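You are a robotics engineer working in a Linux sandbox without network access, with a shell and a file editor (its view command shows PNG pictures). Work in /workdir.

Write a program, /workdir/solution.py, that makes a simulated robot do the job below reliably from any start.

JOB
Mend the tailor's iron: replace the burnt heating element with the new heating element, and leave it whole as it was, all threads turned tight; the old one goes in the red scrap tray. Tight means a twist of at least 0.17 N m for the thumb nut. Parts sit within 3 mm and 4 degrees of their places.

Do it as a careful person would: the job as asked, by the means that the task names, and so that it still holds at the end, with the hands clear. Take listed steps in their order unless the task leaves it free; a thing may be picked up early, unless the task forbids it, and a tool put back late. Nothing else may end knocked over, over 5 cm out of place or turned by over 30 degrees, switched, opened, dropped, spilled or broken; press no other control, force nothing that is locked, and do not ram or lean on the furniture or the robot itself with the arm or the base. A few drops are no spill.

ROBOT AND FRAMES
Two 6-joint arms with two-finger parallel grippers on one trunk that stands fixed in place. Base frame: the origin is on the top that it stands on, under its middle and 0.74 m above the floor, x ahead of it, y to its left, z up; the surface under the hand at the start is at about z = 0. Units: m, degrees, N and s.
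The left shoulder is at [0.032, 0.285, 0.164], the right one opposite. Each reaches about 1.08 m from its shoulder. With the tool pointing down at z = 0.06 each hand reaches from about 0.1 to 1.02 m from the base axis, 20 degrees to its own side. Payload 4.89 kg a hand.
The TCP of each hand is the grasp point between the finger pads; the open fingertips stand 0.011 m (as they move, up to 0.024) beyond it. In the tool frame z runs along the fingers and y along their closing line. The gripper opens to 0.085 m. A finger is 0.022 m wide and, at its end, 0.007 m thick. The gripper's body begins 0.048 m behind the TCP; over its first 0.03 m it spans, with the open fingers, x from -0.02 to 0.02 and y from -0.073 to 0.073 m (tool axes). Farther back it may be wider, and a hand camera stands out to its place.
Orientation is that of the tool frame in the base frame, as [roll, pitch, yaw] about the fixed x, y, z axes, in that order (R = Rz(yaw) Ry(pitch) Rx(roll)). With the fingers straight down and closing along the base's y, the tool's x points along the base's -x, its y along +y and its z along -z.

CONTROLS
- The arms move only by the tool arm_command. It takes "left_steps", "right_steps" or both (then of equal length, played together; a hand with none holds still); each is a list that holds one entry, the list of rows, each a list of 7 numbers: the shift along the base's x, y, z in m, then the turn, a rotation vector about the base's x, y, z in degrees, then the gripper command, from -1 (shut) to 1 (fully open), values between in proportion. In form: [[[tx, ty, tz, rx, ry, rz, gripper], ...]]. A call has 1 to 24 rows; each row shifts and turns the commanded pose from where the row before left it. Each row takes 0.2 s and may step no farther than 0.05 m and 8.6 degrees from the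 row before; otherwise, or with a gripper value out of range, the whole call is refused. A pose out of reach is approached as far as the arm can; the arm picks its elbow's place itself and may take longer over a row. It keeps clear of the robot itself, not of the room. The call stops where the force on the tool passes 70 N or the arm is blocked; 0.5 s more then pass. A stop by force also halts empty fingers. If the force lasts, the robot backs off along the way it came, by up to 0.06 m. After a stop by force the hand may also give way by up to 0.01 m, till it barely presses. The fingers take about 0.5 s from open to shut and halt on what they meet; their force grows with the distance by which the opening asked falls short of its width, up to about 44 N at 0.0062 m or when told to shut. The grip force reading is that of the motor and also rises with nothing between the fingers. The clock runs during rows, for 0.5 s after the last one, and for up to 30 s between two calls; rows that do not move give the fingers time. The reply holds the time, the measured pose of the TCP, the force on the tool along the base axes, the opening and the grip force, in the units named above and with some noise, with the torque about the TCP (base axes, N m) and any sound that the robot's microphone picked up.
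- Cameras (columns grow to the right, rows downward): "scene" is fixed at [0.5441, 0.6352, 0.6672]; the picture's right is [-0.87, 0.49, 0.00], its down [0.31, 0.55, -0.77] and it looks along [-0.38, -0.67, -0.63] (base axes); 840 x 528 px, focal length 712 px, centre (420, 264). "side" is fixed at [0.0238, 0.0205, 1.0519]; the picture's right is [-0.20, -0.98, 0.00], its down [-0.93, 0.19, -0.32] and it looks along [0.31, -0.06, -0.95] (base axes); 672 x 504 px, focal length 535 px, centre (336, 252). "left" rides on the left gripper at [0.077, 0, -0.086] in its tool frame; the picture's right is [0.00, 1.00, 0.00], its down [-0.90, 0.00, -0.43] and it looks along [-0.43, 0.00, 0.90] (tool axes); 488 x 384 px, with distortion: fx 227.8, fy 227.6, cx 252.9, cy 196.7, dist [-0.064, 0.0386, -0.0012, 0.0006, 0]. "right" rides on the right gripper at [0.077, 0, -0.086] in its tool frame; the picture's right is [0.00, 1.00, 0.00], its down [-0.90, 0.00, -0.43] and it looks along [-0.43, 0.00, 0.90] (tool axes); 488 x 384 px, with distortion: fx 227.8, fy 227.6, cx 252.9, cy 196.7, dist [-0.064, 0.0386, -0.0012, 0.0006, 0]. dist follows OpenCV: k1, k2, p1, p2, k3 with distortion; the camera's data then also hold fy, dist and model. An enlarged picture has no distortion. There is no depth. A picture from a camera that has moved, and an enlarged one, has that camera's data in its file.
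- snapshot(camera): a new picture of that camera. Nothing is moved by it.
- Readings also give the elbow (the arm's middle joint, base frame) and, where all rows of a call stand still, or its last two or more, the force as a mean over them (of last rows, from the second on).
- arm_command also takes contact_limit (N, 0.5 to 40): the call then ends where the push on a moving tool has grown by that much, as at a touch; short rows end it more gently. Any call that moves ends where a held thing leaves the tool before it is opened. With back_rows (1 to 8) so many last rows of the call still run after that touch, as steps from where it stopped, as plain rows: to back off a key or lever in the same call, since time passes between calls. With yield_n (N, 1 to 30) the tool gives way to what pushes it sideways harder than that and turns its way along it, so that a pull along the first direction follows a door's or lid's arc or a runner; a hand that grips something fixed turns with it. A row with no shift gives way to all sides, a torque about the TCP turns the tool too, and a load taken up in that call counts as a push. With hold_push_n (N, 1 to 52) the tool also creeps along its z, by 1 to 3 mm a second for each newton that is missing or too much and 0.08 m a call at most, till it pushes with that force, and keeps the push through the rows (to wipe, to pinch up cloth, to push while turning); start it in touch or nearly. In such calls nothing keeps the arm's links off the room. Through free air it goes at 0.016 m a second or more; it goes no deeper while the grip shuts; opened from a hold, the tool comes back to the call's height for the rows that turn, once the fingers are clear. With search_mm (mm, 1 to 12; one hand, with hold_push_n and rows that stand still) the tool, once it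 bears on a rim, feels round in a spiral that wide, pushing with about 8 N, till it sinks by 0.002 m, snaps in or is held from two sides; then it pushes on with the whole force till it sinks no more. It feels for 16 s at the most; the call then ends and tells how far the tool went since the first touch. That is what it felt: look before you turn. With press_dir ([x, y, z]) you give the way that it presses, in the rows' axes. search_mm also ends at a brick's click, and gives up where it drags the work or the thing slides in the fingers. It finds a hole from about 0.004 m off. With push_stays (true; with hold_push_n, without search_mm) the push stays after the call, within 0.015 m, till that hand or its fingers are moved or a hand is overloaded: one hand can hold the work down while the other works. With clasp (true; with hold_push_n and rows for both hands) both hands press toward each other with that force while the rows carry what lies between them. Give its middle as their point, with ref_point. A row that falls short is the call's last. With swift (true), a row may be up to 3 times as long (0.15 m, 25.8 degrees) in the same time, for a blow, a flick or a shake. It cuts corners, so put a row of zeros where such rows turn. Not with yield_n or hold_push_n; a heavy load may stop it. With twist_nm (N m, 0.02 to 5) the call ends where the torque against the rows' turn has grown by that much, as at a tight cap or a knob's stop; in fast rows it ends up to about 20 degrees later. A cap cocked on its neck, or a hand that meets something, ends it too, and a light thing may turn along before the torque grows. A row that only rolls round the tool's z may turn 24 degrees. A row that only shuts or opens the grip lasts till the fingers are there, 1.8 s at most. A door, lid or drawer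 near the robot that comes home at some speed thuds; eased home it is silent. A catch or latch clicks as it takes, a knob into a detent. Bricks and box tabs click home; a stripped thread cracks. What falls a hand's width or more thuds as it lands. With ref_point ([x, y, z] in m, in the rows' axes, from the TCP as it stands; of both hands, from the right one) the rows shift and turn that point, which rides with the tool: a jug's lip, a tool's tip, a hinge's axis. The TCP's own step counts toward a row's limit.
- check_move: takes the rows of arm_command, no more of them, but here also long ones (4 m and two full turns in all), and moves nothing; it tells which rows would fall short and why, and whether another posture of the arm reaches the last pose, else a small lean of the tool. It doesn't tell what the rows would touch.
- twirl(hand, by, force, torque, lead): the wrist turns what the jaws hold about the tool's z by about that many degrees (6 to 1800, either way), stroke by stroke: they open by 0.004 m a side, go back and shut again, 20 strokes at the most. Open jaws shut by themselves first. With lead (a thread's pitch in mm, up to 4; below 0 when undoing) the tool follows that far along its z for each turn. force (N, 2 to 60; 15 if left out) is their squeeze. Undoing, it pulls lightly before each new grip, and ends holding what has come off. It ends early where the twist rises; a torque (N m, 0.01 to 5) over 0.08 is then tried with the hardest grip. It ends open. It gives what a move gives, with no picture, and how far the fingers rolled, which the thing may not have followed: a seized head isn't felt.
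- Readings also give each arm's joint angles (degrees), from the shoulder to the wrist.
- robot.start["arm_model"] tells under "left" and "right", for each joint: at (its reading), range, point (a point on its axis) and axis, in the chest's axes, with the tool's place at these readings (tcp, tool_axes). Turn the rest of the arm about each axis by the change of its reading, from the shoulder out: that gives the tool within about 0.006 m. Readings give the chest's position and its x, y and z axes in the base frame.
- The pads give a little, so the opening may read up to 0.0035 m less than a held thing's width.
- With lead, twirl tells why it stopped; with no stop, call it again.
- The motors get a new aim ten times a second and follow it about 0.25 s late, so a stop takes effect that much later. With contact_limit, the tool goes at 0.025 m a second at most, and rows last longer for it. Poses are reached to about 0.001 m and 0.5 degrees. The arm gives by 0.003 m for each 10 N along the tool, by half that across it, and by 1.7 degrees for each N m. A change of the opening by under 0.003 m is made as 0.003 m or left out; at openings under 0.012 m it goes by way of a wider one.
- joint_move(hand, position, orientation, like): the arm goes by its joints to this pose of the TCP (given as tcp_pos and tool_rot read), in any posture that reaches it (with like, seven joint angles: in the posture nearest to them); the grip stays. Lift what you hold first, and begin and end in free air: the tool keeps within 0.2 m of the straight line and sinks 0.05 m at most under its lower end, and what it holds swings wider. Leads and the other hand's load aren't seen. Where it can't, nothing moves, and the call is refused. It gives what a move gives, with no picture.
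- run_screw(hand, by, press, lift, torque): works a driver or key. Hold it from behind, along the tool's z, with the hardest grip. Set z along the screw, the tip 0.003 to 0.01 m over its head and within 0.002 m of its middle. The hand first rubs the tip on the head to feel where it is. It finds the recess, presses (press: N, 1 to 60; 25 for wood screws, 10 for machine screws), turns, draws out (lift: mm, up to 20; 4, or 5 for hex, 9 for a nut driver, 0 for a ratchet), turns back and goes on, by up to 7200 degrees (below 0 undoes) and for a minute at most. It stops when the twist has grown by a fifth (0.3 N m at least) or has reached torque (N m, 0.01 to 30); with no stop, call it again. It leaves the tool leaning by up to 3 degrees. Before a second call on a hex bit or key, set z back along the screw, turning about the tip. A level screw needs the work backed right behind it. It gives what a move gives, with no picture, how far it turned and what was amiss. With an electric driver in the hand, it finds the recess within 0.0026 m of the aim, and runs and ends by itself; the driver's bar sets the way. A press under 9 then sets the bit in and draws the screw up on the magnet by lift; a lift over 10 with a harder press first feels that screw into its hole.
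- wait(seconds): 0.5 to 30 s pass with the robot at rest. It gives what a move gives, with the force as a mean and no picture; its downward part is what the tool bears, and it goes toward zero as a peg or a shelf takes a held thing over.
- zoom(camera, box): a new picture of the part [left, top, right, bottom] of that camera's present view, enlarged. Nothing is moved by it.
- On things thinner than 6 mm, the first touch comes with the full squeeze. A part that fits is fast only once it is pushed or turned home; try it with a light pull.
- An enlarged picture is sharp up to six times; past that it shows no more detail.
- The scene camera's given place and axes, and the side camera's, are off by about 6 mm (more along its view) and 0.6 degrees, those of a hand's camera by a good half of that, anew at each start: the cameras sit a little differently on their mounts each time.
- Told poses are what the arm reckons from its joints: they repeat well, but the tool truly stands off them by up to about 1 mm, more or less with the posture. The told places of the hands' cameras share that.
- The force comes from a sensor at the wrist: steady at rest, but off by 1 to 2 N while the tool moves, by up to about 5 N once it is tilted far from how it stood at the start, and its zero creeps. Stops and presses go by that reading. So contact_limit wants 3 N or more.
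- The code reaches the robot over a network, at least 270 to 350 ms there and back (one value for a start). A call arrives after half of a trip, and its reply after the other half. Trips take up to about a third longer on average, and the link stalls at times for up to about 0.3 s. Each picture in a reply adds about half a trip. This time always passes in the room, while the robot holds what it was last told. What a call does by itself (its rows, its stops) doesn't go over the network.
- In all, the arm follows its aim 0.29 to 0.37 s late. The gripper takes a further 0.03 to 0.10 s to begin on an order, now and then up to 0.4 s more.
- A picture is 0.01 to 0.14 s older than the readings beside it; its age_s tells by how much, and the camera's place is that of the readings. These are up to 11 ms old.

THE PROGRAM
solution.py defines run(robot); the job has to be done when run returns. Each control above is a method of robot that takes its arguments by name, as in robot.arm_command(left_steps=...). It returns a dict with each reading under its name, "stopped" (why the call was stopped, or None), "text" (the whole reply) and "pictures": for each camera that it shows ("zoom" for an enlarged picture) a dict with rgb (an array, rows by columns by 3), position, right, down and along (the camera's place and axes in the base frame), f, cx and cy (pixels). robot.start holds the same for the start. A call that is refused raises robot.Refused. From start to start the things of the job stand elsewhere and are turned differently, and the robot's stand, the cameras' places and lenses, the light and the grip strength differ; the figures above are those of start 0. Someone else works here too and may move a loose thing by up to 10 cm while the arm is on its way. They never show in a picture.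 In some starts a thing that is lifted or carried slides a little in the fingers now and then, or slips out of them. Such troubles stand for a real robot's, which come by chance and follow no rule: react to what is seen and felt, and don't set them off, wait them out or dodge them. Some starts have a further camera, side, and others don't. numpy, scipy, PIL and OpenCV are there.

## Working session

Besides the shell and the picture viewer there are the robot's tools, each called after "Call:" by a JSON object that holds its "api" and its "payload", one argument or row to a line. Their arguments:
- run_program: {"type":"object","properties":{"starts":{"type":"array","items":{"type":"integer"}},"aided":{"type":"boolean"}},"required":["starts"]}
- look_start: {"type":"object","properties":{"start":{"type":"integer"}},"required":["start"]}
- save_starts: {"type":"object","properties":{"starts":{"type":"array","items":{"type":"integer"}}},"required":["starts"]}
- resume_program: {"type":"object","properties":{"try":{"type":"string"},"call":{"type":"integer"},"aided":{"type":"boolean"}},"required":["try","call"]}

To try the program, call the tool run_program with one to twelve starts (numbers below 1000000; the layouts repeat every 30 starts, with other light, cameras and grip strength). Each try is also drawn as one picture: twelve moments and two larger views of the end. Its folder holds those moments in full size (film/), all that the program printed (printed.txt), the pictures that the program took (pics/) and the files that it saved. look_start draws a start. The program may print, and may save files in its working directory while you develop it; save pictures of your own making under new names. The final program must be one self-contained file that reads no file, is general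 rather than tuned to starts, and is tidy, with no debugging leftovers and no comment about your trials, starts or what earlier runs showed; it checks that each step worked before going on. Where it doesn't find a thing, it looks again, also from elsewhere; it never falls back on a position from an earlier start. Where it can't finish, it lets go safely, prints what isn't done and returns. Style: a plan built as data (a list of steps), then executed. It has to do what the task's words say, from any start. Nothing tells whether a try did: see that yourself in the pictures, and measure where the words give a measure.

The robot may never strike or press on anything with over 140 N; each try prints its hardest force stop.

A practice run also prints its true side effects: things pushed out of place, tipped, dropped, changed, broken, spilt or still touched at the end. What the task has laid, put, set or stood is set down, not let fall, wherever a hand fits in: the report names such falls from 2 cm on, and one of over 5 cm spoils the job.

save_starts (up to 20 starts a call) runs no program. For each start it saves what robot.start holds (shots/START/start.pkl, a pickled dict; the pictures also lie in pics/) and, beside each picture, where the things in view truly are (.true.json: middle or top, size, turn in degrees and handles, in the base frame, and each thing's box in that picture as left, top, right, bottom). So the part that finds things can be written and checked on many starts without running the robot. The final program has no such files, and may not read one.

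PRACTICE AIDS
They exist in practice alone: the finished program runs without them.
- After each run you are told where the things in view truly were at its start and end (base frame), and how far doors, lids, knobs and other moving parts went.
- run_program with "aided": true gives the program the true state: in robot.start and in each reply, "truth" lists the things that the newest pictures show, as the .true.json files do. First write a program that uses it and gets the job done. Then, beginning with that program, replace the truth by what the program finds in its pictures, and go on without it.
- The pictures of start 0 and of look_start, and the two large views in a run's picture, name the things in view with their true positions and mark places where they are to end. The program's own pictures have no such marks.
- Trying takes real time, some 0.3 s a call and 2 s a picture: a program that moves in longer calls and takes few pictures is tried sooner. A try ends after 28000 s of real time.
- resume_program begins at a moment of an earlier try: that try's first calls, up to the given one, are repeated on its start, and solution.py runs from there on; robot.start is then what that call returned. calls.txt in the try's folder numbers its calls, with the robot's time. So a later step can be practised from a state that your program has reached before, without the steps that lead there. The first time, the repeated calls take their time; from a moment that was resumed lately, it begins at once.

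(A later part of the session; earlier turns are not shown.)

```bash
cd /workdir; cat src/d_*.py src/e_*.py src/f_*.py
```

```text
# The parts' frames: x toward the iron's tip, z up from the underside, the origin midway between
# the two holes. Sizes are in millimetres, outlines as (x, half width).
STUD_X = 94.05
PLATE = [(-104.1, 45.0), (-80, 47.1), (-55, 48.5), (-27, 49.05), (-15, 48.85), (0, 47.95),
         (15, 46.3), (30, 43.65), (45, 40.25), (60, 35.8), (75, 30.3), (90, 23.8), (103.3, 17.2),
         (115, 7.6), (124, 1.6), (134.6, 1.6)]
SOLE = [(-111.4, 53.5), (-85, 55.8), (-55, 57.05), (-25, 57.6), (0, 56.6), (15, 55), (30, 52.6),
        (45, 49.2), (60, 45), (75, 39.8), (90, 33.3), (105, 26), (120, 17.6), (148.2, 0.3)]


def holes(z, radius, sign=0):
    return np.vstack([ring(x, z, radius, 20, sign) for x in (-STUD_X, STUD_X)])


def nut_edges(eye):
    """A dark knurled drum on a thinner brass foot."""
    knurl, foot = drum(4.3, 17.6, 11.55, 48, -1, eye), drum(0, 4, 7.7, 32, 0, eye)
    if eye[2] > 4.3 * MM:
        share = (4.3 * MM - foot[:, 2:3]) / (eye[2] - foot[:, 2:3])
        sight = foot[:, :3] + share * (eye - foot[:, :3])
        foot = foot[np.linalg.norm(sight[:, :2], axis=1) > 12 * MM]
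    upward = unit(eye - 9 * MM * Z)[2]
    bore = ring(0, 18, 3.3, 14, -1) if upward > 0 else ring(0, 0, 3.3, 14, 1)
    return np.vstack([knurl, foot, bore] if abs(upward) > 0.3 else [knurl, foot])


def stud_edges(eye):
    """The end of a stud; z counts from the hood's deck."""
    return np.vstack([ring(0, 12, 2, 20), flanks((0, 0, 2), (0, 0, 10), 3, eye, 0.7)])


def element_edges(eye):
    plate = np.vstack([mirrored(PLATE, 4, 2.5), holes(4, 3.75)])
    block = rectangle(-17.7, 17.7, 10.7, 22)
    discs = [ring(x, 24, 3.5, 14) for x in (-9, 9)]
    return np.vstack([clear_of(plate, eye, (-18, -11, 5), (18, 11, 24)), block, *discs])


def hood_edges(eye):
    deck = mirrored(PLATE, 36, 2.5)
    bevel = widened(deck[deck[:, 0] < 0.1], 3, -2)
    shell = np.vstack([deck, bevel, holes(36, 3.9)])
    pins = [flanks((-127, y, 18), (-119, y, 18), 2, eye, 1) for y in (-9.5, 9.5)]
    below = clear_of(np.vstack(pins), eye, (-117, -47, 0), (100, 47, 36))
    return np.vstack([clear_of(np.vstack([shell, below]), eye, (-60, -14, 37), (60, 14, 99)),
                      flanks((-42, 0, 85), (42, 0, 85), 13.7, eye)])


def closed_iron_edges(eye):
    """The hood with both nuts on it."""
    edges = hood_edges(eye)
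    for x in (-STUD_X, STUD_X):
        edges = clear_of(edges, eye, (x - 12, -12, 35), (x + 12, 12, 54))
    nuts = [moved(nut_edges, (x, 0, 36), eye) for x in (-STUD_X, STUD_X)]
    return np.vstack([edges, clear_of(np.vstack(nuts), eye, (-60, -14, 37), (60, 14, 99))])


def sole_edges(eye):
    """The soleplate with its studs; z counts from its top."""
    studs = [flanks((x, 0, 38), (x, 0, 46), 3, eye, 1) for x in (-STUD_X, STUD_X)]
    return np.vstack([mirrored(SOLE, 0, 5), holes(48, 2), *studs])


def is_reddish(colour):
    return colour[..., 0] > 1.3 * colour[..., 1]


def is_red(colour):
    red, green, blue = np.moveaxis(colour, -1, 0)
    return is_reddish(colour) & (red - green > 2.5 * (green - blue))


def is_pale(colour):
    return (colour[..., 1] > 0.5) & (colour[..., 0] < 1.12 * colour[..., 1])


def is_brown(colour):
    return (colour[..., 2] < 0.95) & (colour[..., 0] > 1.1 * colour[..., 2])


def is_brass(colour):
    return colour[..., :2].min(axis=-1) > 1.8 * colour[..., 2]


def is_dark(colour):
    return (colour.max(axis=-1) < 0.75) & ~is_brass(colour)


def spots(xs, ys, z):
    return np.array([(x, y, z) for x in xs for y in ys]) * MM


def handle_colours(_eye):
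    return [(is_reddish, spots((-35, -12, 12, 35), (-9, -3, 3, 9), 96))]


def plate_colours(tint, _eye):
    return [(tint, spots((-90, -80), (-30, -15, 15, 30), 4)), (tint, spots((-60, -45, 45, 60), [0], 4))]


def nut_colours(eye):
    knurl = clear_of(np.vstack([ring(0, 11, 9, 8), ring(0, 16, 5.5, 8)]), eye, (-8, -8, 0), (8, 8, 4))
    foot = clear_of(ring(0, 1.5, 5.5, 16), eye, (-11.5, -11.5, 4.3), (11.5, 11.5, 17.6))
    return [(is_dark, knurl[:, :3]), (is_brass, foot[:, :3])]


@dataclass(frozen=True)
class Part:
    name: str
    edges: Callable          # its edge model
    colours: Callable        # lists, for an eye, colour tests and the spots that pass them
    radius: float
    spread: tuple            # how far a guess may be off: three shifts, three turns
    least_score: float       # the share of its edges that a wide picture has to show
    least_colour: float      # the share of its spots that have to show their colour
    lyings: tuple            # groups of the poses, about the origin, in which it is looked for


def lyings(heights, tilts=(ORIGIN,), step=3, middle=0.0):
    """Poses with the part's middle at the heights, tilted by the turns, at yaws a step apart."""
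    return [level(height * Z, yaw) @ pose(turn=tilt) @ pose(-middle * Z)
            for height, tilt, yaw in product(heights, tilts, range(0, 360, step))]


SOLE_TOP, BOARD_TOP, TRAY_FLOOR = 0.026, 0.012, 0.004
DECK, STUD_TOP = 0.036, 0.048                  # above the soleplate's top
NUT_MIDDLE = 9 * MM

LEVEL = (5 * MM, 5 * MM, 2 * MM, 0.3, 0.3, 3)
LOOSE = (5 * MM, 5 * MM, 6 * MM, 6, 4, 3)
UPRIGHT = (5 * MM, 5 * MM, 0, 0, 0, 0)
FLAT_LYINGS = (lyings((0.006, 0.028, 0.05, 0.074)),
               lyings((0.025, 0.055), (14 * Y, -14 * Y, 25 * X, -25 * X)))
NUT_LYINGS = tuple(
    lyings((np.array([0, 6, 12, 24, 30, 62, 68]) + middle) * MM, [tilt * Y], step, NUT_MIDDLE)
    for tilt, middle, step in ((0, 9, 360), (180, 9, 360), (90, 11, 15), (40, 13, 30), (140, 14, 30)))

CLOSED_IRON = Part("iron", closed_iron_edges, handle_colours, 0.15, LEVEL, 0.42, 0.35,
                   (lyings([SOLE_TOP]),))
HOOD = Part("hood", hood_edges, handle_colours, 0.15, LOOSE, 0.5, 0.35, FLAT_LYINGS)
NEW = Part("new element", element_edges, partial(plate_colours, is_pale), 0.14, LOOSE, 0.75, 0.5,
           FLAT_LYINGS)
BURNT = replace(NEW, name="burnt element", colours=partial(plate_colours, is_brown))
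NUT = Part("thumb nut", nut_edges, nut_colours, 0.02, (5 * MM, 5 * MM, 5 * MM, 12, 12, 0), 0.45, 0.7,
           NUT_LYINGS)


# ------------------------------------------------------------------ finding parts in pictures

def square_grid(centre, cell, half):
    steps = np.arange(-half, half + 1) * cell
    return np.stack([*np.meshgrid(centre[0] + steps, centre[1] + steps),
                     np.zeros((len(steps),) * 2)], axis=-1)


class Chart:
    """A picture laid out on level layers around a point, for trying a part's poses all over it."""

    def __init__(self, view, part, near, radius):
        self.view, self.part = view, part
        self.cell = 1.25 * MM if part.radius < 0.05 else 2.5 * MM
        self.layer = 4 * self.cell
        self.free, self.rim = int(radius / self.cell) + 1, int(part.radius / self.cell) + 20
        self.grid = square_grid(near, self.cell, self.free + self.rim)
        self.eye = view.camera[:3, 3] - near * (X + Y)
        self.smooth = cv2.GaussianBlur(view.smooth, (0, 0), 0.4 * self.cell * view.focal / self.eye[2])
        self.layers = {}

    def layer_maps(self, layer):
        """How well, in per cent, each cell suits each colour, and an edge of each heading and sign."""
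        points = self.grid + layer * self.layer * Z
        pixels = self.view.project(points)
        slopes, shows = slopes_of(sample(self.smooth, pixels)), self.view.shows(pixels)
        maps = {}
        for sector in range(8):
            _, merit, rising = edginess(slopes, heading(22.5 * sector).astype(np.float32), 0.05)
            for sign in (1, -1):
                maps[sector, sign] = cv2.dilate(merit * (shows & (rising == -sign)), np.ones((3, 3)))
            maps[sector, 0] = np.maximum(maps[sector, 1], maps[sector, -1])
        clutter = np.mean([maps[sector, 0] for sector in range(8)], axis=0)
        maps = {key: (100 * found - 70 * clutter).astype(np.int8) for key, found in maps.items()}
        maps |= {(sector + 8, -sign): found for (sector, sign), found in maps.items()}
        return maps | {tint: (100 * self.view.tinted(tint, points)).astype(np.int8)
                       for tint, _ in self.part.colours(self.eye)}

    def mean_over(self, points, keys):
        """For each shift of the points, the mean of what their maps hold under them."""
        layers = np.rint(points[:, 2:] / self.layer)
        rays = self.eye - points
        flat = points + rays * (layers * self.layer - points[:, 2:]) / rays[:, 2:]
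        cells = np.clip(self.rim + np.rint(flat[:, :2] / self.cell).astype(int), 0, 2 * self.rim)
        size = 2 * self.free + 1
        total = np.zeros((size, size), np.int16)
        for layer, key, (column, row) in zip(layers[:, 0], keys, cells):
            if layer not in self.layers:
                self.layers[layer] = self.layer_maps(layer)
            total += self.layers[layer][key][row:row + size, column:column + size]
        return total / np.float32(100 * len(points))

    def suits(self, lying):
        """For each shift of a pose, how well the picture suits its edges and how well its colours."""
        eye = carry(inverse(lying), self.eye)
        edges = self.part.edges(eye)
        edges = edges[::len(edges) // 100 + 1]
        points, ahead = carry(lying, edges[:, :3]), edges[:, 3:6] @ lying[:3, :3].T
        rays = self.eye - points
        ahead -= rays * ahead[:, 2:] / rays[:, 2:]
        sectors = np.rint((np.degrees(np.arctan2(ahead[:, 1], ahead[:, 0])) - 90) / 22.5) % 16
        tints, marks = zip(*((tint, spot) for tint, some in self.part.colours(eye) for spot in some))
        return (self.mean_over(points, zip(sectors, edges[:, 6])),
                self.mean_over(carry(lying, marks), tints))


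def candidates(views, part, near, radius, count):
    """For each group of the part's lyings, the poses around a point that best suit the pictures.

    The colours have to suit only one of the pictures, since glare may hide them in the other.
    """
    charts = [Chart(view, part, near, radius) for view in views]
    shifts = square_grid(near, charts[0].cell, charts[0].free)
    for group in part.lyings:
        best, which = np.zeros((2, *shifts.shape[:2]), np.float32)
        for index, lying in enumerate(group):
            edges, colours = zip(*(chart.suits(lying) for chart in charts))
            score = sum(edges) * np.minimum(np.max(colours, axis=0), 1.4 * part.least_colour) ** 2
            which[score > best] = index
            best = np.maximum(best, score)
        for _ in range(count):
            row, column = np.unravel_index(best.argmax(), best.shape)
            if best[row, column] > 0:
                yield shifted(group[int(which[row, column])], shifts[row, column])
            cv2.circle(best, (int(column), int(row)), 4, 0, -1)


def best_of(fits):
    return max(fits, key=lambda result: result[1])


def refine(views, part, guess, spread, drops=(0,)):
    """The best fit of the part from the guess and from places beside and below it, with its score."""
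    starts = [shifted(guess, -drop * Z) @ pose(3 * MM * way) for drop, way in product(drops, AROUND)]
    return best_of(fit_pose(views, part.edges, start, spread, 5 * MM) for start in starts)


def fit_lens(views, lens_fix, iron):
    """Refines, both at once, how a camera sits off its told place and where the closed iron stands."""
    def seen_in(view, values):
        camera = view.told @ lens_fix @ pose(values[:3], values[3:6])
        return inverse(camera) @ iron @ pose(values[6:9], values[9:])

    terms = [(view, CLOSED_IRON.edges, partial(seen_in, view)) for view in views]
    values, score = fit(terms, [4 * MM] * 3 + [0.4] * 3 + [5 * MM, 5 * MM, 0, 0.1, 0.1, 2], 9 * MM)
    return (lens_fix @ pose(values[:3], values[3:6]), iron @ pose(values[6:9], values[9:])), score


def is_shown(view, part, place):
    """Whether enough of the part lies in the picture for a fit to rest on."""
    edges = part.edges(carry(inverse(place), view.camera[:3, 3]))
    return view.shows(view.project(carry(place, edges[:, :3]))).mean() >= 0.3


def has_colour(view, part, place):
    passed = shown = 0
    for tint, marks in part.colours(carry(inverse(place), view.camera[:3, 3])):
        if len(marks):
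            passed += view.tinted(tint, carry(place, marks)[None]).sum()
            shown += view.shows(view.project(carry(place, marks))).sum()
    return passed >= part.least_colour * max(shown, 1)


def locate(views, part, near, radius, guesses=()):
    """The places within a radius of a point at which the part seems to lie, the likeliest first."""
    fits = [fit_pose(views, part.edges, guess, part.spread, 8 * MM)
            for guess in [*guesses, *candidates(views, part, near, radius, 6)]]
    places = []
    for place, score in sorted(fits, key=lambda result: 0.5 * flat_gap(result[0], pose(near)) - result[1]):
        if (score >= part.least_score and all(flat_gap(place, other) > 0.025 for other in places)
                and any(is_shown(view, part, place) and has_colour(view, part, place) for view in views)):
            places.append(refine(views, part, place, part.spread)[0])
    return places


def locate_tray(view, near):
    """The pose of the red tray, its x along its length, or None. A part may lie across it."""
    cell = 1.5 * MM
    grid = square_grid(near, cell, 260)
    red = view.tinted(is_red, grid + 0.027 * Z).astype(np.uint8)
    red = cv2.morphologyEx(red, cv2.MORPH_OPEN, np.ones((3, 3)))
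    patches = cv2.findContours(red, cv2.RETR_EXTERNAL, cv2.CHAIN_APPROX_SIMPLE)[0]
    patches = sorted(patches, key=cv2.contourArea, reverse=True)[:4]
    for pair in combinations_with_replacement(patches, 2):
        centre, sides, angle = cv2.minAreaRect(np.vstack(pair))
        if np.allclose(np.sort(sides) * cell, (0.15, 0.29), atol=0.018):
            return level(grid[0, 0] + (*(np.array(centre) * cell), 0), angle + 90 * (sides[1] > sides[0]))
    return None


# ------------------------------------------------------------------ the hands

class Trouble(Exception):
    """A step went wrong; it may be taken again."""


class Hand:
    """One arm with its gripper and its camera. aim is the commanded pose, tool the measured one."""

    SAFE_HEIGHT = 0.34

    def __init__(self, robot, side):
        self.robot, self.side = robot, side
        self.outward = 1 if side == "left" else -1
        self.base = np.array(robot.start["arm_model"][side]["point"][0]) * (X + Y)
        self.read(robot.start)
        self.aim, self.opening, self.grip = self.tool, OPEN, None
        self.lens = robot.start["pictures"][side]
        self.mount = inverse(self.tool) @ camera_pose(self.lens)
        self.lens_fix, self.table_colour = np.eye(4), None

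    def read(self, reply):
        self.tool = pose(reply[f"{self.side}_tcp_pos"])
        self.tool[:3, :3] = Rotation.from_euler("xyz", reply[f"{self.side}_tool_rot"], True).as_matrix()
        self.force = np.array(reply[f"{self.side}_force"])
        self.width = reply[f"{self.side}_gripper_width"]

    def holds(self):
        return self.opening == 0 and self.width > 8 * MM

    def wrist_yaw(self, tool):
        """The tool's yaw, counted so that the wrist gets there without passing its stop."""
        offset = (tool[:3, 3] - self.base)[:2]
        slant = np.arcsin(min(0.133 / np.linalg.norm(offset), 1))
        middle = 180 + np.degrees(np.arctan2(offset[1], offset[0]) + self.outward * slant)
        return middle + wrap(yaw_of(tool) - middle)

    def line(self, start, end, stride=0.03, turn=7.5):
        """Poses on the straight way from start to end, at most a stride and a turn apart."""
        swing = self.wrist_yaw(end) - self.wrist_yaw(start)
        tilt = turn_between(start, level(ORIGIN, -swing) @ end)
        shift = end[:3, 3] - start[:3, 3]
        count = int(np.ceil(max(np.linalg.norm(shift) / stride,
                                np.hypot(swing, np.linalg.norm(tilt)) / turn, 1)))
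        return [level(start[:3, 3] + share * shift, share * swing) @ pose(turn=share * tilt)
                @ shifted(start, -start[:3, 3]) for share in np.arange(1, count + 1) / count]

    def route(self, stops, **pace):
        return [step for start, end in zip([self.aim, *stops], stops)
                for step in self.line(start, end, **pace)]

    def steps(self, poses, openings):
        rows = [[*(end[:3, 3] - start[:3, 3]), *turn_between(start, end), 2 * opening / OPEN - 1]
                for start, end, opening in zip([self.aim, *poses], poses, openings)]
        return {f"{self.side}_steps": [np.round(rows, 6).tolist()]}

    def follow(self, poses, openings=None, **limits):
        """Goes through the poses, one a row. Returns why it was stopped, or None."""
        openings = openings or [self.opening] * len(poses)
        for first in range(0, len(poses), 24):
            rows = slice(first, first + 24)
            reply = self.robot.arm_command(**self.steps(poses[rows], openings[rows]), **limits)
            self.read(reply)
            way, stopped = [self.aim, *poses[rows]], reply["stopped"] or ""
            self.aim, self.opening = self.tool, openings[rows][-1]
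            if "left the tool" in stopped or (self.grip and self.opening == 0 and not self.holds()):
                raise Trouble("the part is no longer between the fingers")
            if stopped:
                if "on the row's line" in stopped:
                    self.aim = nearest_on(way, self.tool)
                return stopped
            if any("out of reach" in key for key in reply):
                raise Trouble(f"the {self.side} hand fell short of its place")
            self.aim = way[-1]
        return None

    def settle(self):
        """Brings the record of the aim toward the measured pose, so that it does not drift."""
        self.aim = blend(self.aim, self.tool, 0.4 if gap(self.aim, self.tool)[0] < 3 * MM else 1)

    def go(self, *stops, opening=None):
        """Moves through free air, by way of the stops."""
        self.opening = self.opening if opening is None else opening
        stopped = self.follow(self.route(stops))
        if stopped:
            raise Trouble(f"the {self.side} hand met something: {stopped}")
        self.settle()

    def way_to(self, target):
        """The stops that lead to a pose over the top of what stands on the table."""
        height = max(self.aim[2, 3], target[2, 3])
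        if flat_gap(self.aim, target) > 0.12:
            height = max(height, self.SAFE_HEIGHT)
        return [at_height(self.aim, height), at_height(target, height), target]

    def travel(self, target, opening=OPEN):
        self.go(*self.way_to(target), opening=opening)

    def hover(self, position, yaw, lean=0.0):
        """Takes the camera toward a place, as near as the trunk, the wall and the arm's reach allow."""
        position = np.array([np.clip(position[0], 0.16, 0.58), *position[1:]])
        offset = (position - self.base) * (X + Y)
        position += unit(offset) * max(0.26 - np.linalg.norm(offset), 0)
        with suppress(Trouble):
            self.travel(tool_down(position, yaw, lean))

    def feel(self, stops, force, stride=5 * MM):
        """Moves by way of the stops till it touches something. Returns whether it did."""
        return bool(self.follow(self.route(stops, stride=stride), contact_limit=force))

    def search(self):
        """Feels round in a spiral till the held part, which bears on a rim, sinks."""
        self.follow([self.aim] * 3, hold_push_n=6, search_mm=4)
        self.aim = self.tool

    def set_opening(self, opening):
        self.follow([self.aim] * 2, [opening] * 2)

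    def reaches(self, stops):
        way = self.route(stops, stride=0.3, turn=90)[:24]
        return "fall short" not in self.robot.check_move(
            **self.steps(way, [self.opening] * len(way)))["text"]

    def look(self, point=None, radius=0.0):
        """A picture of all that the camera sees, or of a ball around a point."""
        size = np.array(self.lens["rgb"].shape[1::-1])
        middle, half = size / 2, size / 2
        if point is not None:
            seen = carry(inverse(self.tool @ self.mount), point)
            half = half * np.clip(self.lens["f"] * radius / seen[2] / half[1], 1 / 6, 1)
            middle = [self.lens["cx"], self.lens["cy"]] + self.lens["f"] * seen[:2] / seen[2]
            middle = np.clip(middle, half, size - half)
        box = [round(float(edge)) for edge in (*(middle - half), *(middle + half))]
        reply = self.robot.zoom(camera=self.side, box=box)
        return View(reply["pictures"]["zoom"], self.lens_fix, self.width, self.table_colour)

    def overlook(self, point):
        """A wide picture of the table around a point."""
        closeness = np.clip((0.45 - np.linalg.norm((point - self.base)[:2])) / 0.2, 0, 1)
        self.hover((point[0] + 0.12 * closeness, point[1], 0.37), 180, 15 * closeness)
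        return self.look()

    def withdraw(self):
        self.travel(tool_down(self.base + (0.35, 0, 0.42), 180))
```

```bash
cd /workdir; cat src/g_*.py src/i_*.py
```

```text
# ------------------------------------------------------------------ the bench and basic skills

CARRY_HEIGHT = SOLE_TOP + STUD_TOP + 15 * MM   # of a carried part's underside
OVER_HANDLE = 0.14                             # the same for a nut that passes the handle
HOVER = 0.152                                  # a TCP height that clears the iron's handle
STANDOFF = 0.1                                 # how far the hand stands back before and after a grip
FINGERTIPS = 23 * MM                           # beyond the TCP
LANE = 0.07                                    # how far across the iron's axis parts are carried
LEAFLET_FOOT, LEAFLET_END = 0.115, -0.22       # beyond these, across and along, a leaflet may stand


@dataclass(eq=False)
class Thing:
    part: Part
    side: str                        # the hand that fits it
    seat: np.ndarray                 # where it belongs, in the iron's frame
    place: np.ndarray = None         # where it was last seen or held
    home: np.ndarray = None          # where it is set aside
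    tried: list = field(default_factory=list)   # the tool's poses at earlier grips on it


@dataclass(frozen=True)
class Grip:
    thing: Thing
    tool: np.ndarray                 # the tool's pose in the part's frame
    width: float
    slack: float                     # how much wider the fingers open to come and go


class Bench:
    """The two hands and what is known of where things are."""

    def __init__(self, robot):
        self.hands = {side: Hand(robot, side) for side in ("left", "right")}
        self.things = {"heel nut": Thing(NUT, "left", level((-STUD_X * MM, 0, DECK), 180)),
                       "tip nut": Thing(NUT, "right", level((STUD_X * MM, 0, DECK), 0)),
                       "hood": Thing(HOOD, "left", pose()),
                       "burnt element": Thing(BURNT, "left", pose()),
                       "new element": Thing(NEW, "right", pose())}
        self.working = self.iron = self.tray = None
        self.attempt = 0

    def use(self, side):
        """The hand of that side, with the other one out of its way."""
        if self.working != side:
            self.hands["left" if side == "right" else "right"].withdraw()
            self.working = side
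        return self.hands[side]

    def hand_near(self, point):
        return self.use("left" if point[1] >= (0 if self.iron is None else self.iron[1, 3]) else "right")

    def spot(self, along, across, height, yaw=0):
        """A level pose at a place given in the iron's frame, at a height over the table."""
        return at_height(self.iron @ level((along, across, 0), yaw), height)

    def local(self, place):
        """How far along and across the iron a pose lies."""
        return carry(inverse(self.iron), place[:3, 3])[:2]

    def seat(self, thing):
        return self.iron @ thing.seat

    def other_nut(self, nut):
        return next(other for other in self.things.values() if other.part is NUT and other is not nut)

    def overlooks(self, near):
        """Yields a hand, its wide picture and the point under it: at a place, then all around it."""
        near = near[:3, 3] * (X + Y) + 0.04 * min(self.attempt, 1) * heading(140 * self.attempt)
        for x, y in sorted(product((0, 1, -1), (0, 1, -1, 2, -2)), key=lambda step: np.hypot(*step)):
            point = near + 0.17 * np.array([x, y, 0])
            if 0.05 < point[0] < 0.7:
                hand = self.hand_near(point)
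                yield hand, hand.overlook(point), point


def grip_on(thing, tip_height, width, slack, yaw=0.0, lean=0.0):
    """A grip with the fingertips at a height over the part's underside."""
    tips = tip_height + 11 * MM * np.sin(np.radians(abs(lean)))
    return Grip(thing, backed(tool_down(tips * Z, yaw, lean), FINGERTIPS), width, slack)


def inspect(hand, part, guess, spread=None, drops=(0,)):
    """The exact pose of a part from where the hand is, or None if it is not near the guess."""
    view = hand.look(carry(guess, 0.012 * Z), part.radius * 0.8 + 8 * MM)
    place, score = refine([view], part, guess, spread or part.spread, drops)
    return place if score >= 0.45 and is_shown(view, part, place) else None


def way_down(hand, tool):
    """The stops that lead to above a grip, and those that lead down into it."""
    back = backed(tool, STANDOFF)
    return hand.way_to(at_height(back, max(back[2, 3], HOVER))), [back, tool]


def reach_down(hand, grip, place):
    """Comes down till the open fingers are on both sides of the part."""
    over, down = way_down(hand, place @ grip.tool)
    hand.go(*over, opening=grip.width + grip.slack)
    if hand.feel(down, 5):
        raise Trouble(f"the fingers met something beside the {grip.thing.part.name}")


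def take(hand, grip, place):
    reach_down(hand, grip, place)
    hand.set_opening(0)
    if not -6 * MM < hand.width - grip.width < 4 * MM:
        raise Trouble(f"the fingers did not shut on the {grip.thing.part.name}")
    hand.grip = grip


def held_place(hand):
    return hand.tool @ inverse(hand.grip.tool)


def bring(hand, places, force=10, stride=0.018):
    """Carries the held part by way of the given poses, feeling for anything in its way."""
    if hand.feel([place @ hand.grip.tool for place in places], force, stride):
        raise Trouble(f"the {hand.grip.thing.part.name} met something on its way")
    hand.settle()


def lift(hand, height):
    bring(hand, [at_height(hand.aim @ inverse(hand.grip.tool), height)], 14, 4 * MM)


def way_over(bench, start, goal, height):
    """The poses by which a part goes to above a goal: along the lane, and turning only at the end."""
    stops = [start, goal]
    if flat_gap(start, goal) > 0.15:
        stops[1:1] = [bench.spot(along, min(across, LANE), 0) for along, across in map(bench.local, stops)]
    return [at_height(place, height) for place in
            [*(shifted(start, (stop - start)[:3, 3]) for stop in stops), goal]]


def measure_grip(hand, spread=(3 * MM, 3 * MM, 4 * MM, 4, 4, 3)):
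    """Sets the grip right by where the camera sees the held part, which may have slid down."""
    part = hand.grip.thing.part
    place = inspect(hand, part, held_place(hand), spread, (0, 6 * MM, 12 * MM))
    if place is None:
        raise Trouble(f"the {part.name} is not seen in the hand")
    hand.grip = replace(hand.grip, tool=inverse(place) @ hand.tool)


def let_go(hand):
    grip = hand.grip
    grip.thing.place, hand.grip = held_place(hand), None
    hand.set_opening(grip.width + grip.slack)
    hand.go(shifted(hand.aim, STANDOFF * Z))


def set_down(hand, place):
    """Lowers the held part, which hovers over a place, till it bears on something, and lets go."""
    tool = place @ hand.grip.tool
    if not (hand.feel([shifted(tool, 14 * MM * Z)], 4, 4 * MM)
            or hand.feel([shifted(tool, -12 * MM * Z)], 3, 1.5 * MM)):
        raise Trouble(f"nothing is felt under the {hand.grip.thing.part.name}")
    let_go(hand)


def take_home(bench, hand):
    """Sets the held part down at its home, turned as it is."""
    place, thing = held_place(hand), hand.grip.thing
    goal = shifted(place, (thing.home - place)[:3, 3])
    way = way_over(bench, place, goal, OVER_HANDLE if thing.part is NUT else CARRY_HEIGHT + 0.01)
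    lift(hand, way[0][2, 3])
    bring(hand, way)
    set_down(hand, goal)


def recover(bench, hand):
    """Puts down what the fingers still hold, at its home or else where it is, and lifts the hand."""
    with suppress(Trouble):
        hand.set_opening(hand.opening)
        if hand.grip and hand.holds():
            take_home(bench, hand)
    if hand.grip:
        hand.grip.thing.place, hand.grip = held_place(hand), None
    with suppress(Trouble):
        if hand.holds():
            hand.feel([at_height(hand.aim, 0.01)], 4, 2 * MM)
    if hand.holds():
        hand.set_opening(min(hand.width + 10 * MM, OPEN))
    hand.go(at_height(hand.aim, max(hand.aim[2, 3], 0.22)))


# ------------------------------------------------------------------ hood and elements

def find_part(bench, thing):
    """Looks for the part from high up. A second picture from beside the first settles its height."""
    for hand, view, point in bench.overlooks(thing.place):
        for guess in locate([view], thing.part, point, 0.25, [thing.place])[:2]:
            views = [view, hand.overlook(point + np.copysign(0.15, guess[1, 3] - point[1]) * Y)]
            for place in locate(views, thing.part, guess[:3, 3], 0.06, [guess, thing.place]):
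                if place[2, 3] > -0.012:
                    thing.place = place
                    return
    raise Trouble(f"the {thing.part.name} is nowhere to be seen")


def grips_on(thing):
    """The hood is taken by its handle, an element by the ends or the sides of its terminal block."""
    if thing.part is HOOD:
        return [grip_on(thing, 0.06, 0.028, 0.024, yaw, lean) for lean, yaw in product((0, 15), (180, 0))]
    return [grip_on(thing, 6 * MM, 0.036 if yaw % 180 else 0.022, 0.018, yaw, lean)
            for lean, yaw in product((0, 15, 30), (-90, 90, 0, 180))]


def part_way(bench, start, goal):
    return way_over(bench, level(start[:3, 3], yaw_of(start)), goal, CARRY_HEIGHT)


def choose_grip(bench, thing, goal):
    """Finds the part and a grip that takes it to the goal, with the camera away from the leaflet."""
    find_part(bench, thing)
    hand = bench.use(thing.side)
    for grip in sorted(grips_on(thing), key=lambda grip: (thing.place @ grip.tool)[0, 0] > 0.3):
        over, down = way_down(hand, thing.place @ grip.tool)
        onward = [place @ grip.tool for place in (*part_way(bench, thing.place, goal), goal)]
        if hand.reaches(over + down + onward):
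            return hand, grip
    raise Trouble(f"the {thing.part.name} lies out of reach")


def pick_up(hand, grip):
    """Looks at the part from close by, takes it and lifts it clear of the studs."""
    thing = grip.thing
    for _ in range(3):
        hand.travel(backed(thing.place @ grip.tool, STANDOFF), grip.width + grip.slack)
        guess, place = thing.place, inspect(hand, thing.part, thing.place)
        if place is None:
            break
        thing.place = place
        if gap(place, guess)[0] < 6 * MM:
            take(hand, grip, place)
            lift(hand, CARRY_HEIGHT + thing.part.radius * np.linalg.norm(place[2, :2]))
            measure_grip(hand)
            return
    raise Trouble(f"the {thing.part.name} is not where it was")


def put_aside(bench, hand):
    """Sets the held part down at its home."""
    thing = hand.grip.thing
    bring(hand, part_way(bench, held_place(hand), thing.home))
    measure_grip(hand)
    bring(hand, [at_height(thing.home, CARRY_HEIGHT)])
    set_down(hand, thing.home)
    place = inspect(hand, thing.part, thing.home)
    if place is None:
        raise Trouble(f"the {thing.part.name} is not where it was put")
    thing.place = place


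def measure_studs(bench, hand, grip):
    """Sets the iron's pose right, as seen from where the hand will bring a part to it."""
    hand.travel(at_height(bench.iron @ grip.tool, 0.19))
    views = [hand.look(bench.iron[:3, 3], 0.12)]
    iron, score = fit_pose(views, sole_edges, bench.iron, (3 * MM, 3 * MM, 0, 0, 0, 1.5), 5 * MM)
    if score > 0.5:
        bench.iron = iron


def press_home(bench, hand):
    """Lowers the held part till it bears on something. Returns how far above its seat it is seen."""
    hand.feel([shifted(bench.iron, -7 * MM * Z) @ hand.grip.tool], 8, 2 * MM)
    measure_grip(hand)
    return held_place(hand)[2, 3] - SOLE_TOP


def wiggle(hand):
    middle = shifted(hand.aim, -1 * MM * Z)
    hand.follow([shifted(middle, 3 * MM * way) for way in AROUND for _ in range(3)])


def lower_on_studs(bench, hand):
    """Lowers the held part, which hovers over the iron, onto the studs. Returns whether it is home."""
    for _ in range(3):
        measure_grip(hand)
        bring(hand, [at_height(bench.iron, height) for height in (CARRY_HEIGHT, CARRY_HEIGHT - 8 * MM)])
        short = press_home(bench, hand)
        for _ in range(2):
            if 1 * MM < short < 0.03:
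                wiggle(hand)
                short = press_home(bench, hand)
        if short < 3 * MM:
            return True
        lift(hand, CARRY_HEIGHT)
    return False


def is_in_tray(bench, thing):
    """Looks at the tray and the element, and tells whether the one lies within the other."""
    find_tray(bench)
    find_part(bench, thing)
    outline = carry(inverse(bench.tray) @ thing.place, mirrored(PLATE, 0)[:, :3])
    return np.all(np.abs(outline) < (0.147, 0.077, 0.025))


# ------------------------------------------------------------------ the steps

def clear_hands(bench):
    for hand in bench.hands.values():
        hand.withdraw()


def find_iron(bench):
    for _, view, point in bench.overlooks(pose((0.28, 0, 0))):
        for iron in locate([view], CLOSED_IRON, point, 0.3):
            bench.iron = level((*iron[:2, 3], SOLE_TOP), yaw_of(iron))
            return
    raise Trouble("the iron is nowhere to be seen")


def calibrate(bench, nut):
    """Finds how a hand's camera truly sits, by rolling it about that hand's nut at two heights."""
    hand, seat = bench.use(nut.side), bench.seat(nut)
    hand.table_colour = hand.overlook(seat[:3, 3]).table_colour
    views = []
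    for height, yaws, radius in ((0.30, (-85, 0, 85), 0.11), (HOVER, (85, 0, -85), 0.06)):
        for yaw in yaws:
            hand.hover((*seat[:2, 3], height), yaw_of(seat) + yaw + 5 * bench.attempt)
            views.append(hand.look(carry(seat, -0.4 * radius * X), radius))
    lens_fix, iron = np.eye(4), bench.iron
    for stride in (5 * MM, 4 * MM):
        (lens_fix, iron), score = best_of(
            fit_lens(views, lens_fix @ pose(stride * first), iron @ pose(stride * second))
            for first, second in product(AROUND, repeat=2))
    if score < 0.74 - 0.02 * bench.attempt:
        find_iron(bench)
        raise Trouble(f"the {nut.side} camera's pictures of the iron do not agree")
    hand.lens_fix, bench.iron = lens_fix, level(iron[:3, 3], yaw_of(iron))


def find_tray(bench):
    for _, view, point in bench.overlooks(bench.spot(-0.26, 0.05, 0)):
        tray = locate_tray(view, point)
        if tray is not None:
            bench.tray = tray
            return
    raise Trouble("the scrap tray is nowhere to be seen")


def choose_homes(bench):
    """Notes where the parts are now, and picks free places to set the nuts and the hood aside."""
    for thing in bench.things.values():
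        thing.place = bench.spot(0.3, 0.02, 0) if thing.part is NEW else bench.seat(thing)
    spots_left = [bench.spot(-0.16, 0, 0, 180), bench.spot(0.132, 0.055, BOARD_TOP, -90),
                  bench.spot(0.132, -0.055, BOARD_TOP, 90)]
    for nut in (bench.things["tip nut"], bench.things["heel nut"]):
        spots_left.sort(key=lambda spot: (clearance(bench, nut_grip(nut), spot) < 3,
                                          round(flat_gap(spot, nut.place), 1)))
        nut.home = spots_left.pop(0)
    bench.things["hood"].home = bench.spot(-0.38, np.clip(bench.local(bench.tray)[1] + 0.235, 0.28, 0.35), 0)


def remove_nut(bench, nut):
    find_nut(bench, nut)
    park_nut(bench, nut)


def remove_part(bench, thing):
    hand, grip = choose_grip(bench, thing, thing.home)
    pick_up(hand, grip)
    put_aside(bench, hand)


def scrap(bench, thing):
    find_tray(bench)
    thing.home = (level((*bench.tray[:2, 3], TRAY_FLOOR), 180 + wrap(2 * yaw_of(bench.tray)) / 2)
                  @ pose(-15 * MM * X))
    remove_part(bench, thing)
    if not is_in_tray(bench, thing):
        raise Trouble(f"the {thing.part.name} does not lie within the tray")


def keep_scrapped(bench, thing):
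    if not is_in_tray(bench, thing):
        scrap(bench, thing)


def fit_part(bench, thing):
    hand, grip = choose_grip(bench, thing, bench.iron)
    thing.home = thing.place if thing.home is None else thing.home
    if flat_gap(thing.place, bench.iron) > 0.15:
        measure_studs(bench, hand, grip)
    pick_up(hand, grip)
    bring(hand, part_way(bench, held_place(hand), bench.iron))
    if not lower_on_studs(bench, hand):
        raise Trouble(f"the {thing.part.name} does not go over the studs")
    let_go(hand)
    place = inspect(hand, thing.part, bench.iron)
    if place is None or np.any(np.greater(gap(place, bench.iron), (6 * MM, 3))):
        raise Trouble(f"the {thing.part.name} does not lie on its seat")


def fit_nut(bench, nut):
    find_nut(bench, nut)
    if not is_at(nut, bench.seat(nut)):
        park_nut(bench, nut)
        put_on_stud(bench, nut)
        find_nut(bench, nut)
    if not is_at(nut, bench.seat(nut)):
        raise Trouble("the thumb nut did not stay on its stud")
    screw_tight(bench, nut)
    find_nut(bench, nut)
    if nut.place[2, 3] > SOLE_TOP + DECK + 2 * MM:
        park_nut(bench, nut)
        raise Trouble("the thumb nut jammed before it was down")


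PLAN = [
    ("make room to look", clear_hands),
    ("find the iron", find_iron),
    ("calibrate the right camera", calibrate, "tip nut"),
    ("calibrate the left camera", calibrate, "heel nut"),
    ("find the scrap tray", find_tray),
    ("choose places for the parts", choose_homes),
    ("take off the heel nut", remove_nut, "heel nut"),
    ("take off the tip nut", remove_nut, "tip nut"),
    ("take off the hood", remove_part, "hood"),
    ("put the burnt element in the tray", scrap, "burnt element"),
    ("put in the new element", fit_part, "new element"),
    ("put on the hood", fit_part, "hood"),
    ("screw on the heel nut", fit_nut, "heel nut"),
    ("screw on the tip nut", fit_nut, "tip nut"),
    ("see that the burnt element is still in the tray", keep_scrapped, "burnt element"),
    ("take the hands clear", clear_hands),
]
ATTEMPTS = 10


def perform(robot, bench, title, action, *names):
    """Takes a step, again and again if need be. Returns whether it worked."""
    for attempt in range(ATTEMPTS):
        bench.attempt = attempt
        try:
            action(bench, *(bench.things[name] for name in names))
            return True
        except (Trouble, robot.Refused) as trouble:
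            print(f"{title}: {trouble}")
        if bench.working:
            with suppress(Trouble, robot.Refused):
                recover(bench, bench.hands[bench.working])
    return False


def run(robot):
    bench = Bench(robot)
    for index, step in enumerate(PLAN):
        if not perform(robot, bench, *step):
            with suppress(Trouble, robot.Refused):
                clear_hands(bench)
            print("Not done:", "; ".join(title for title, *_ in PLAN[index:]))
            return
    print("The iron is mended.")
```

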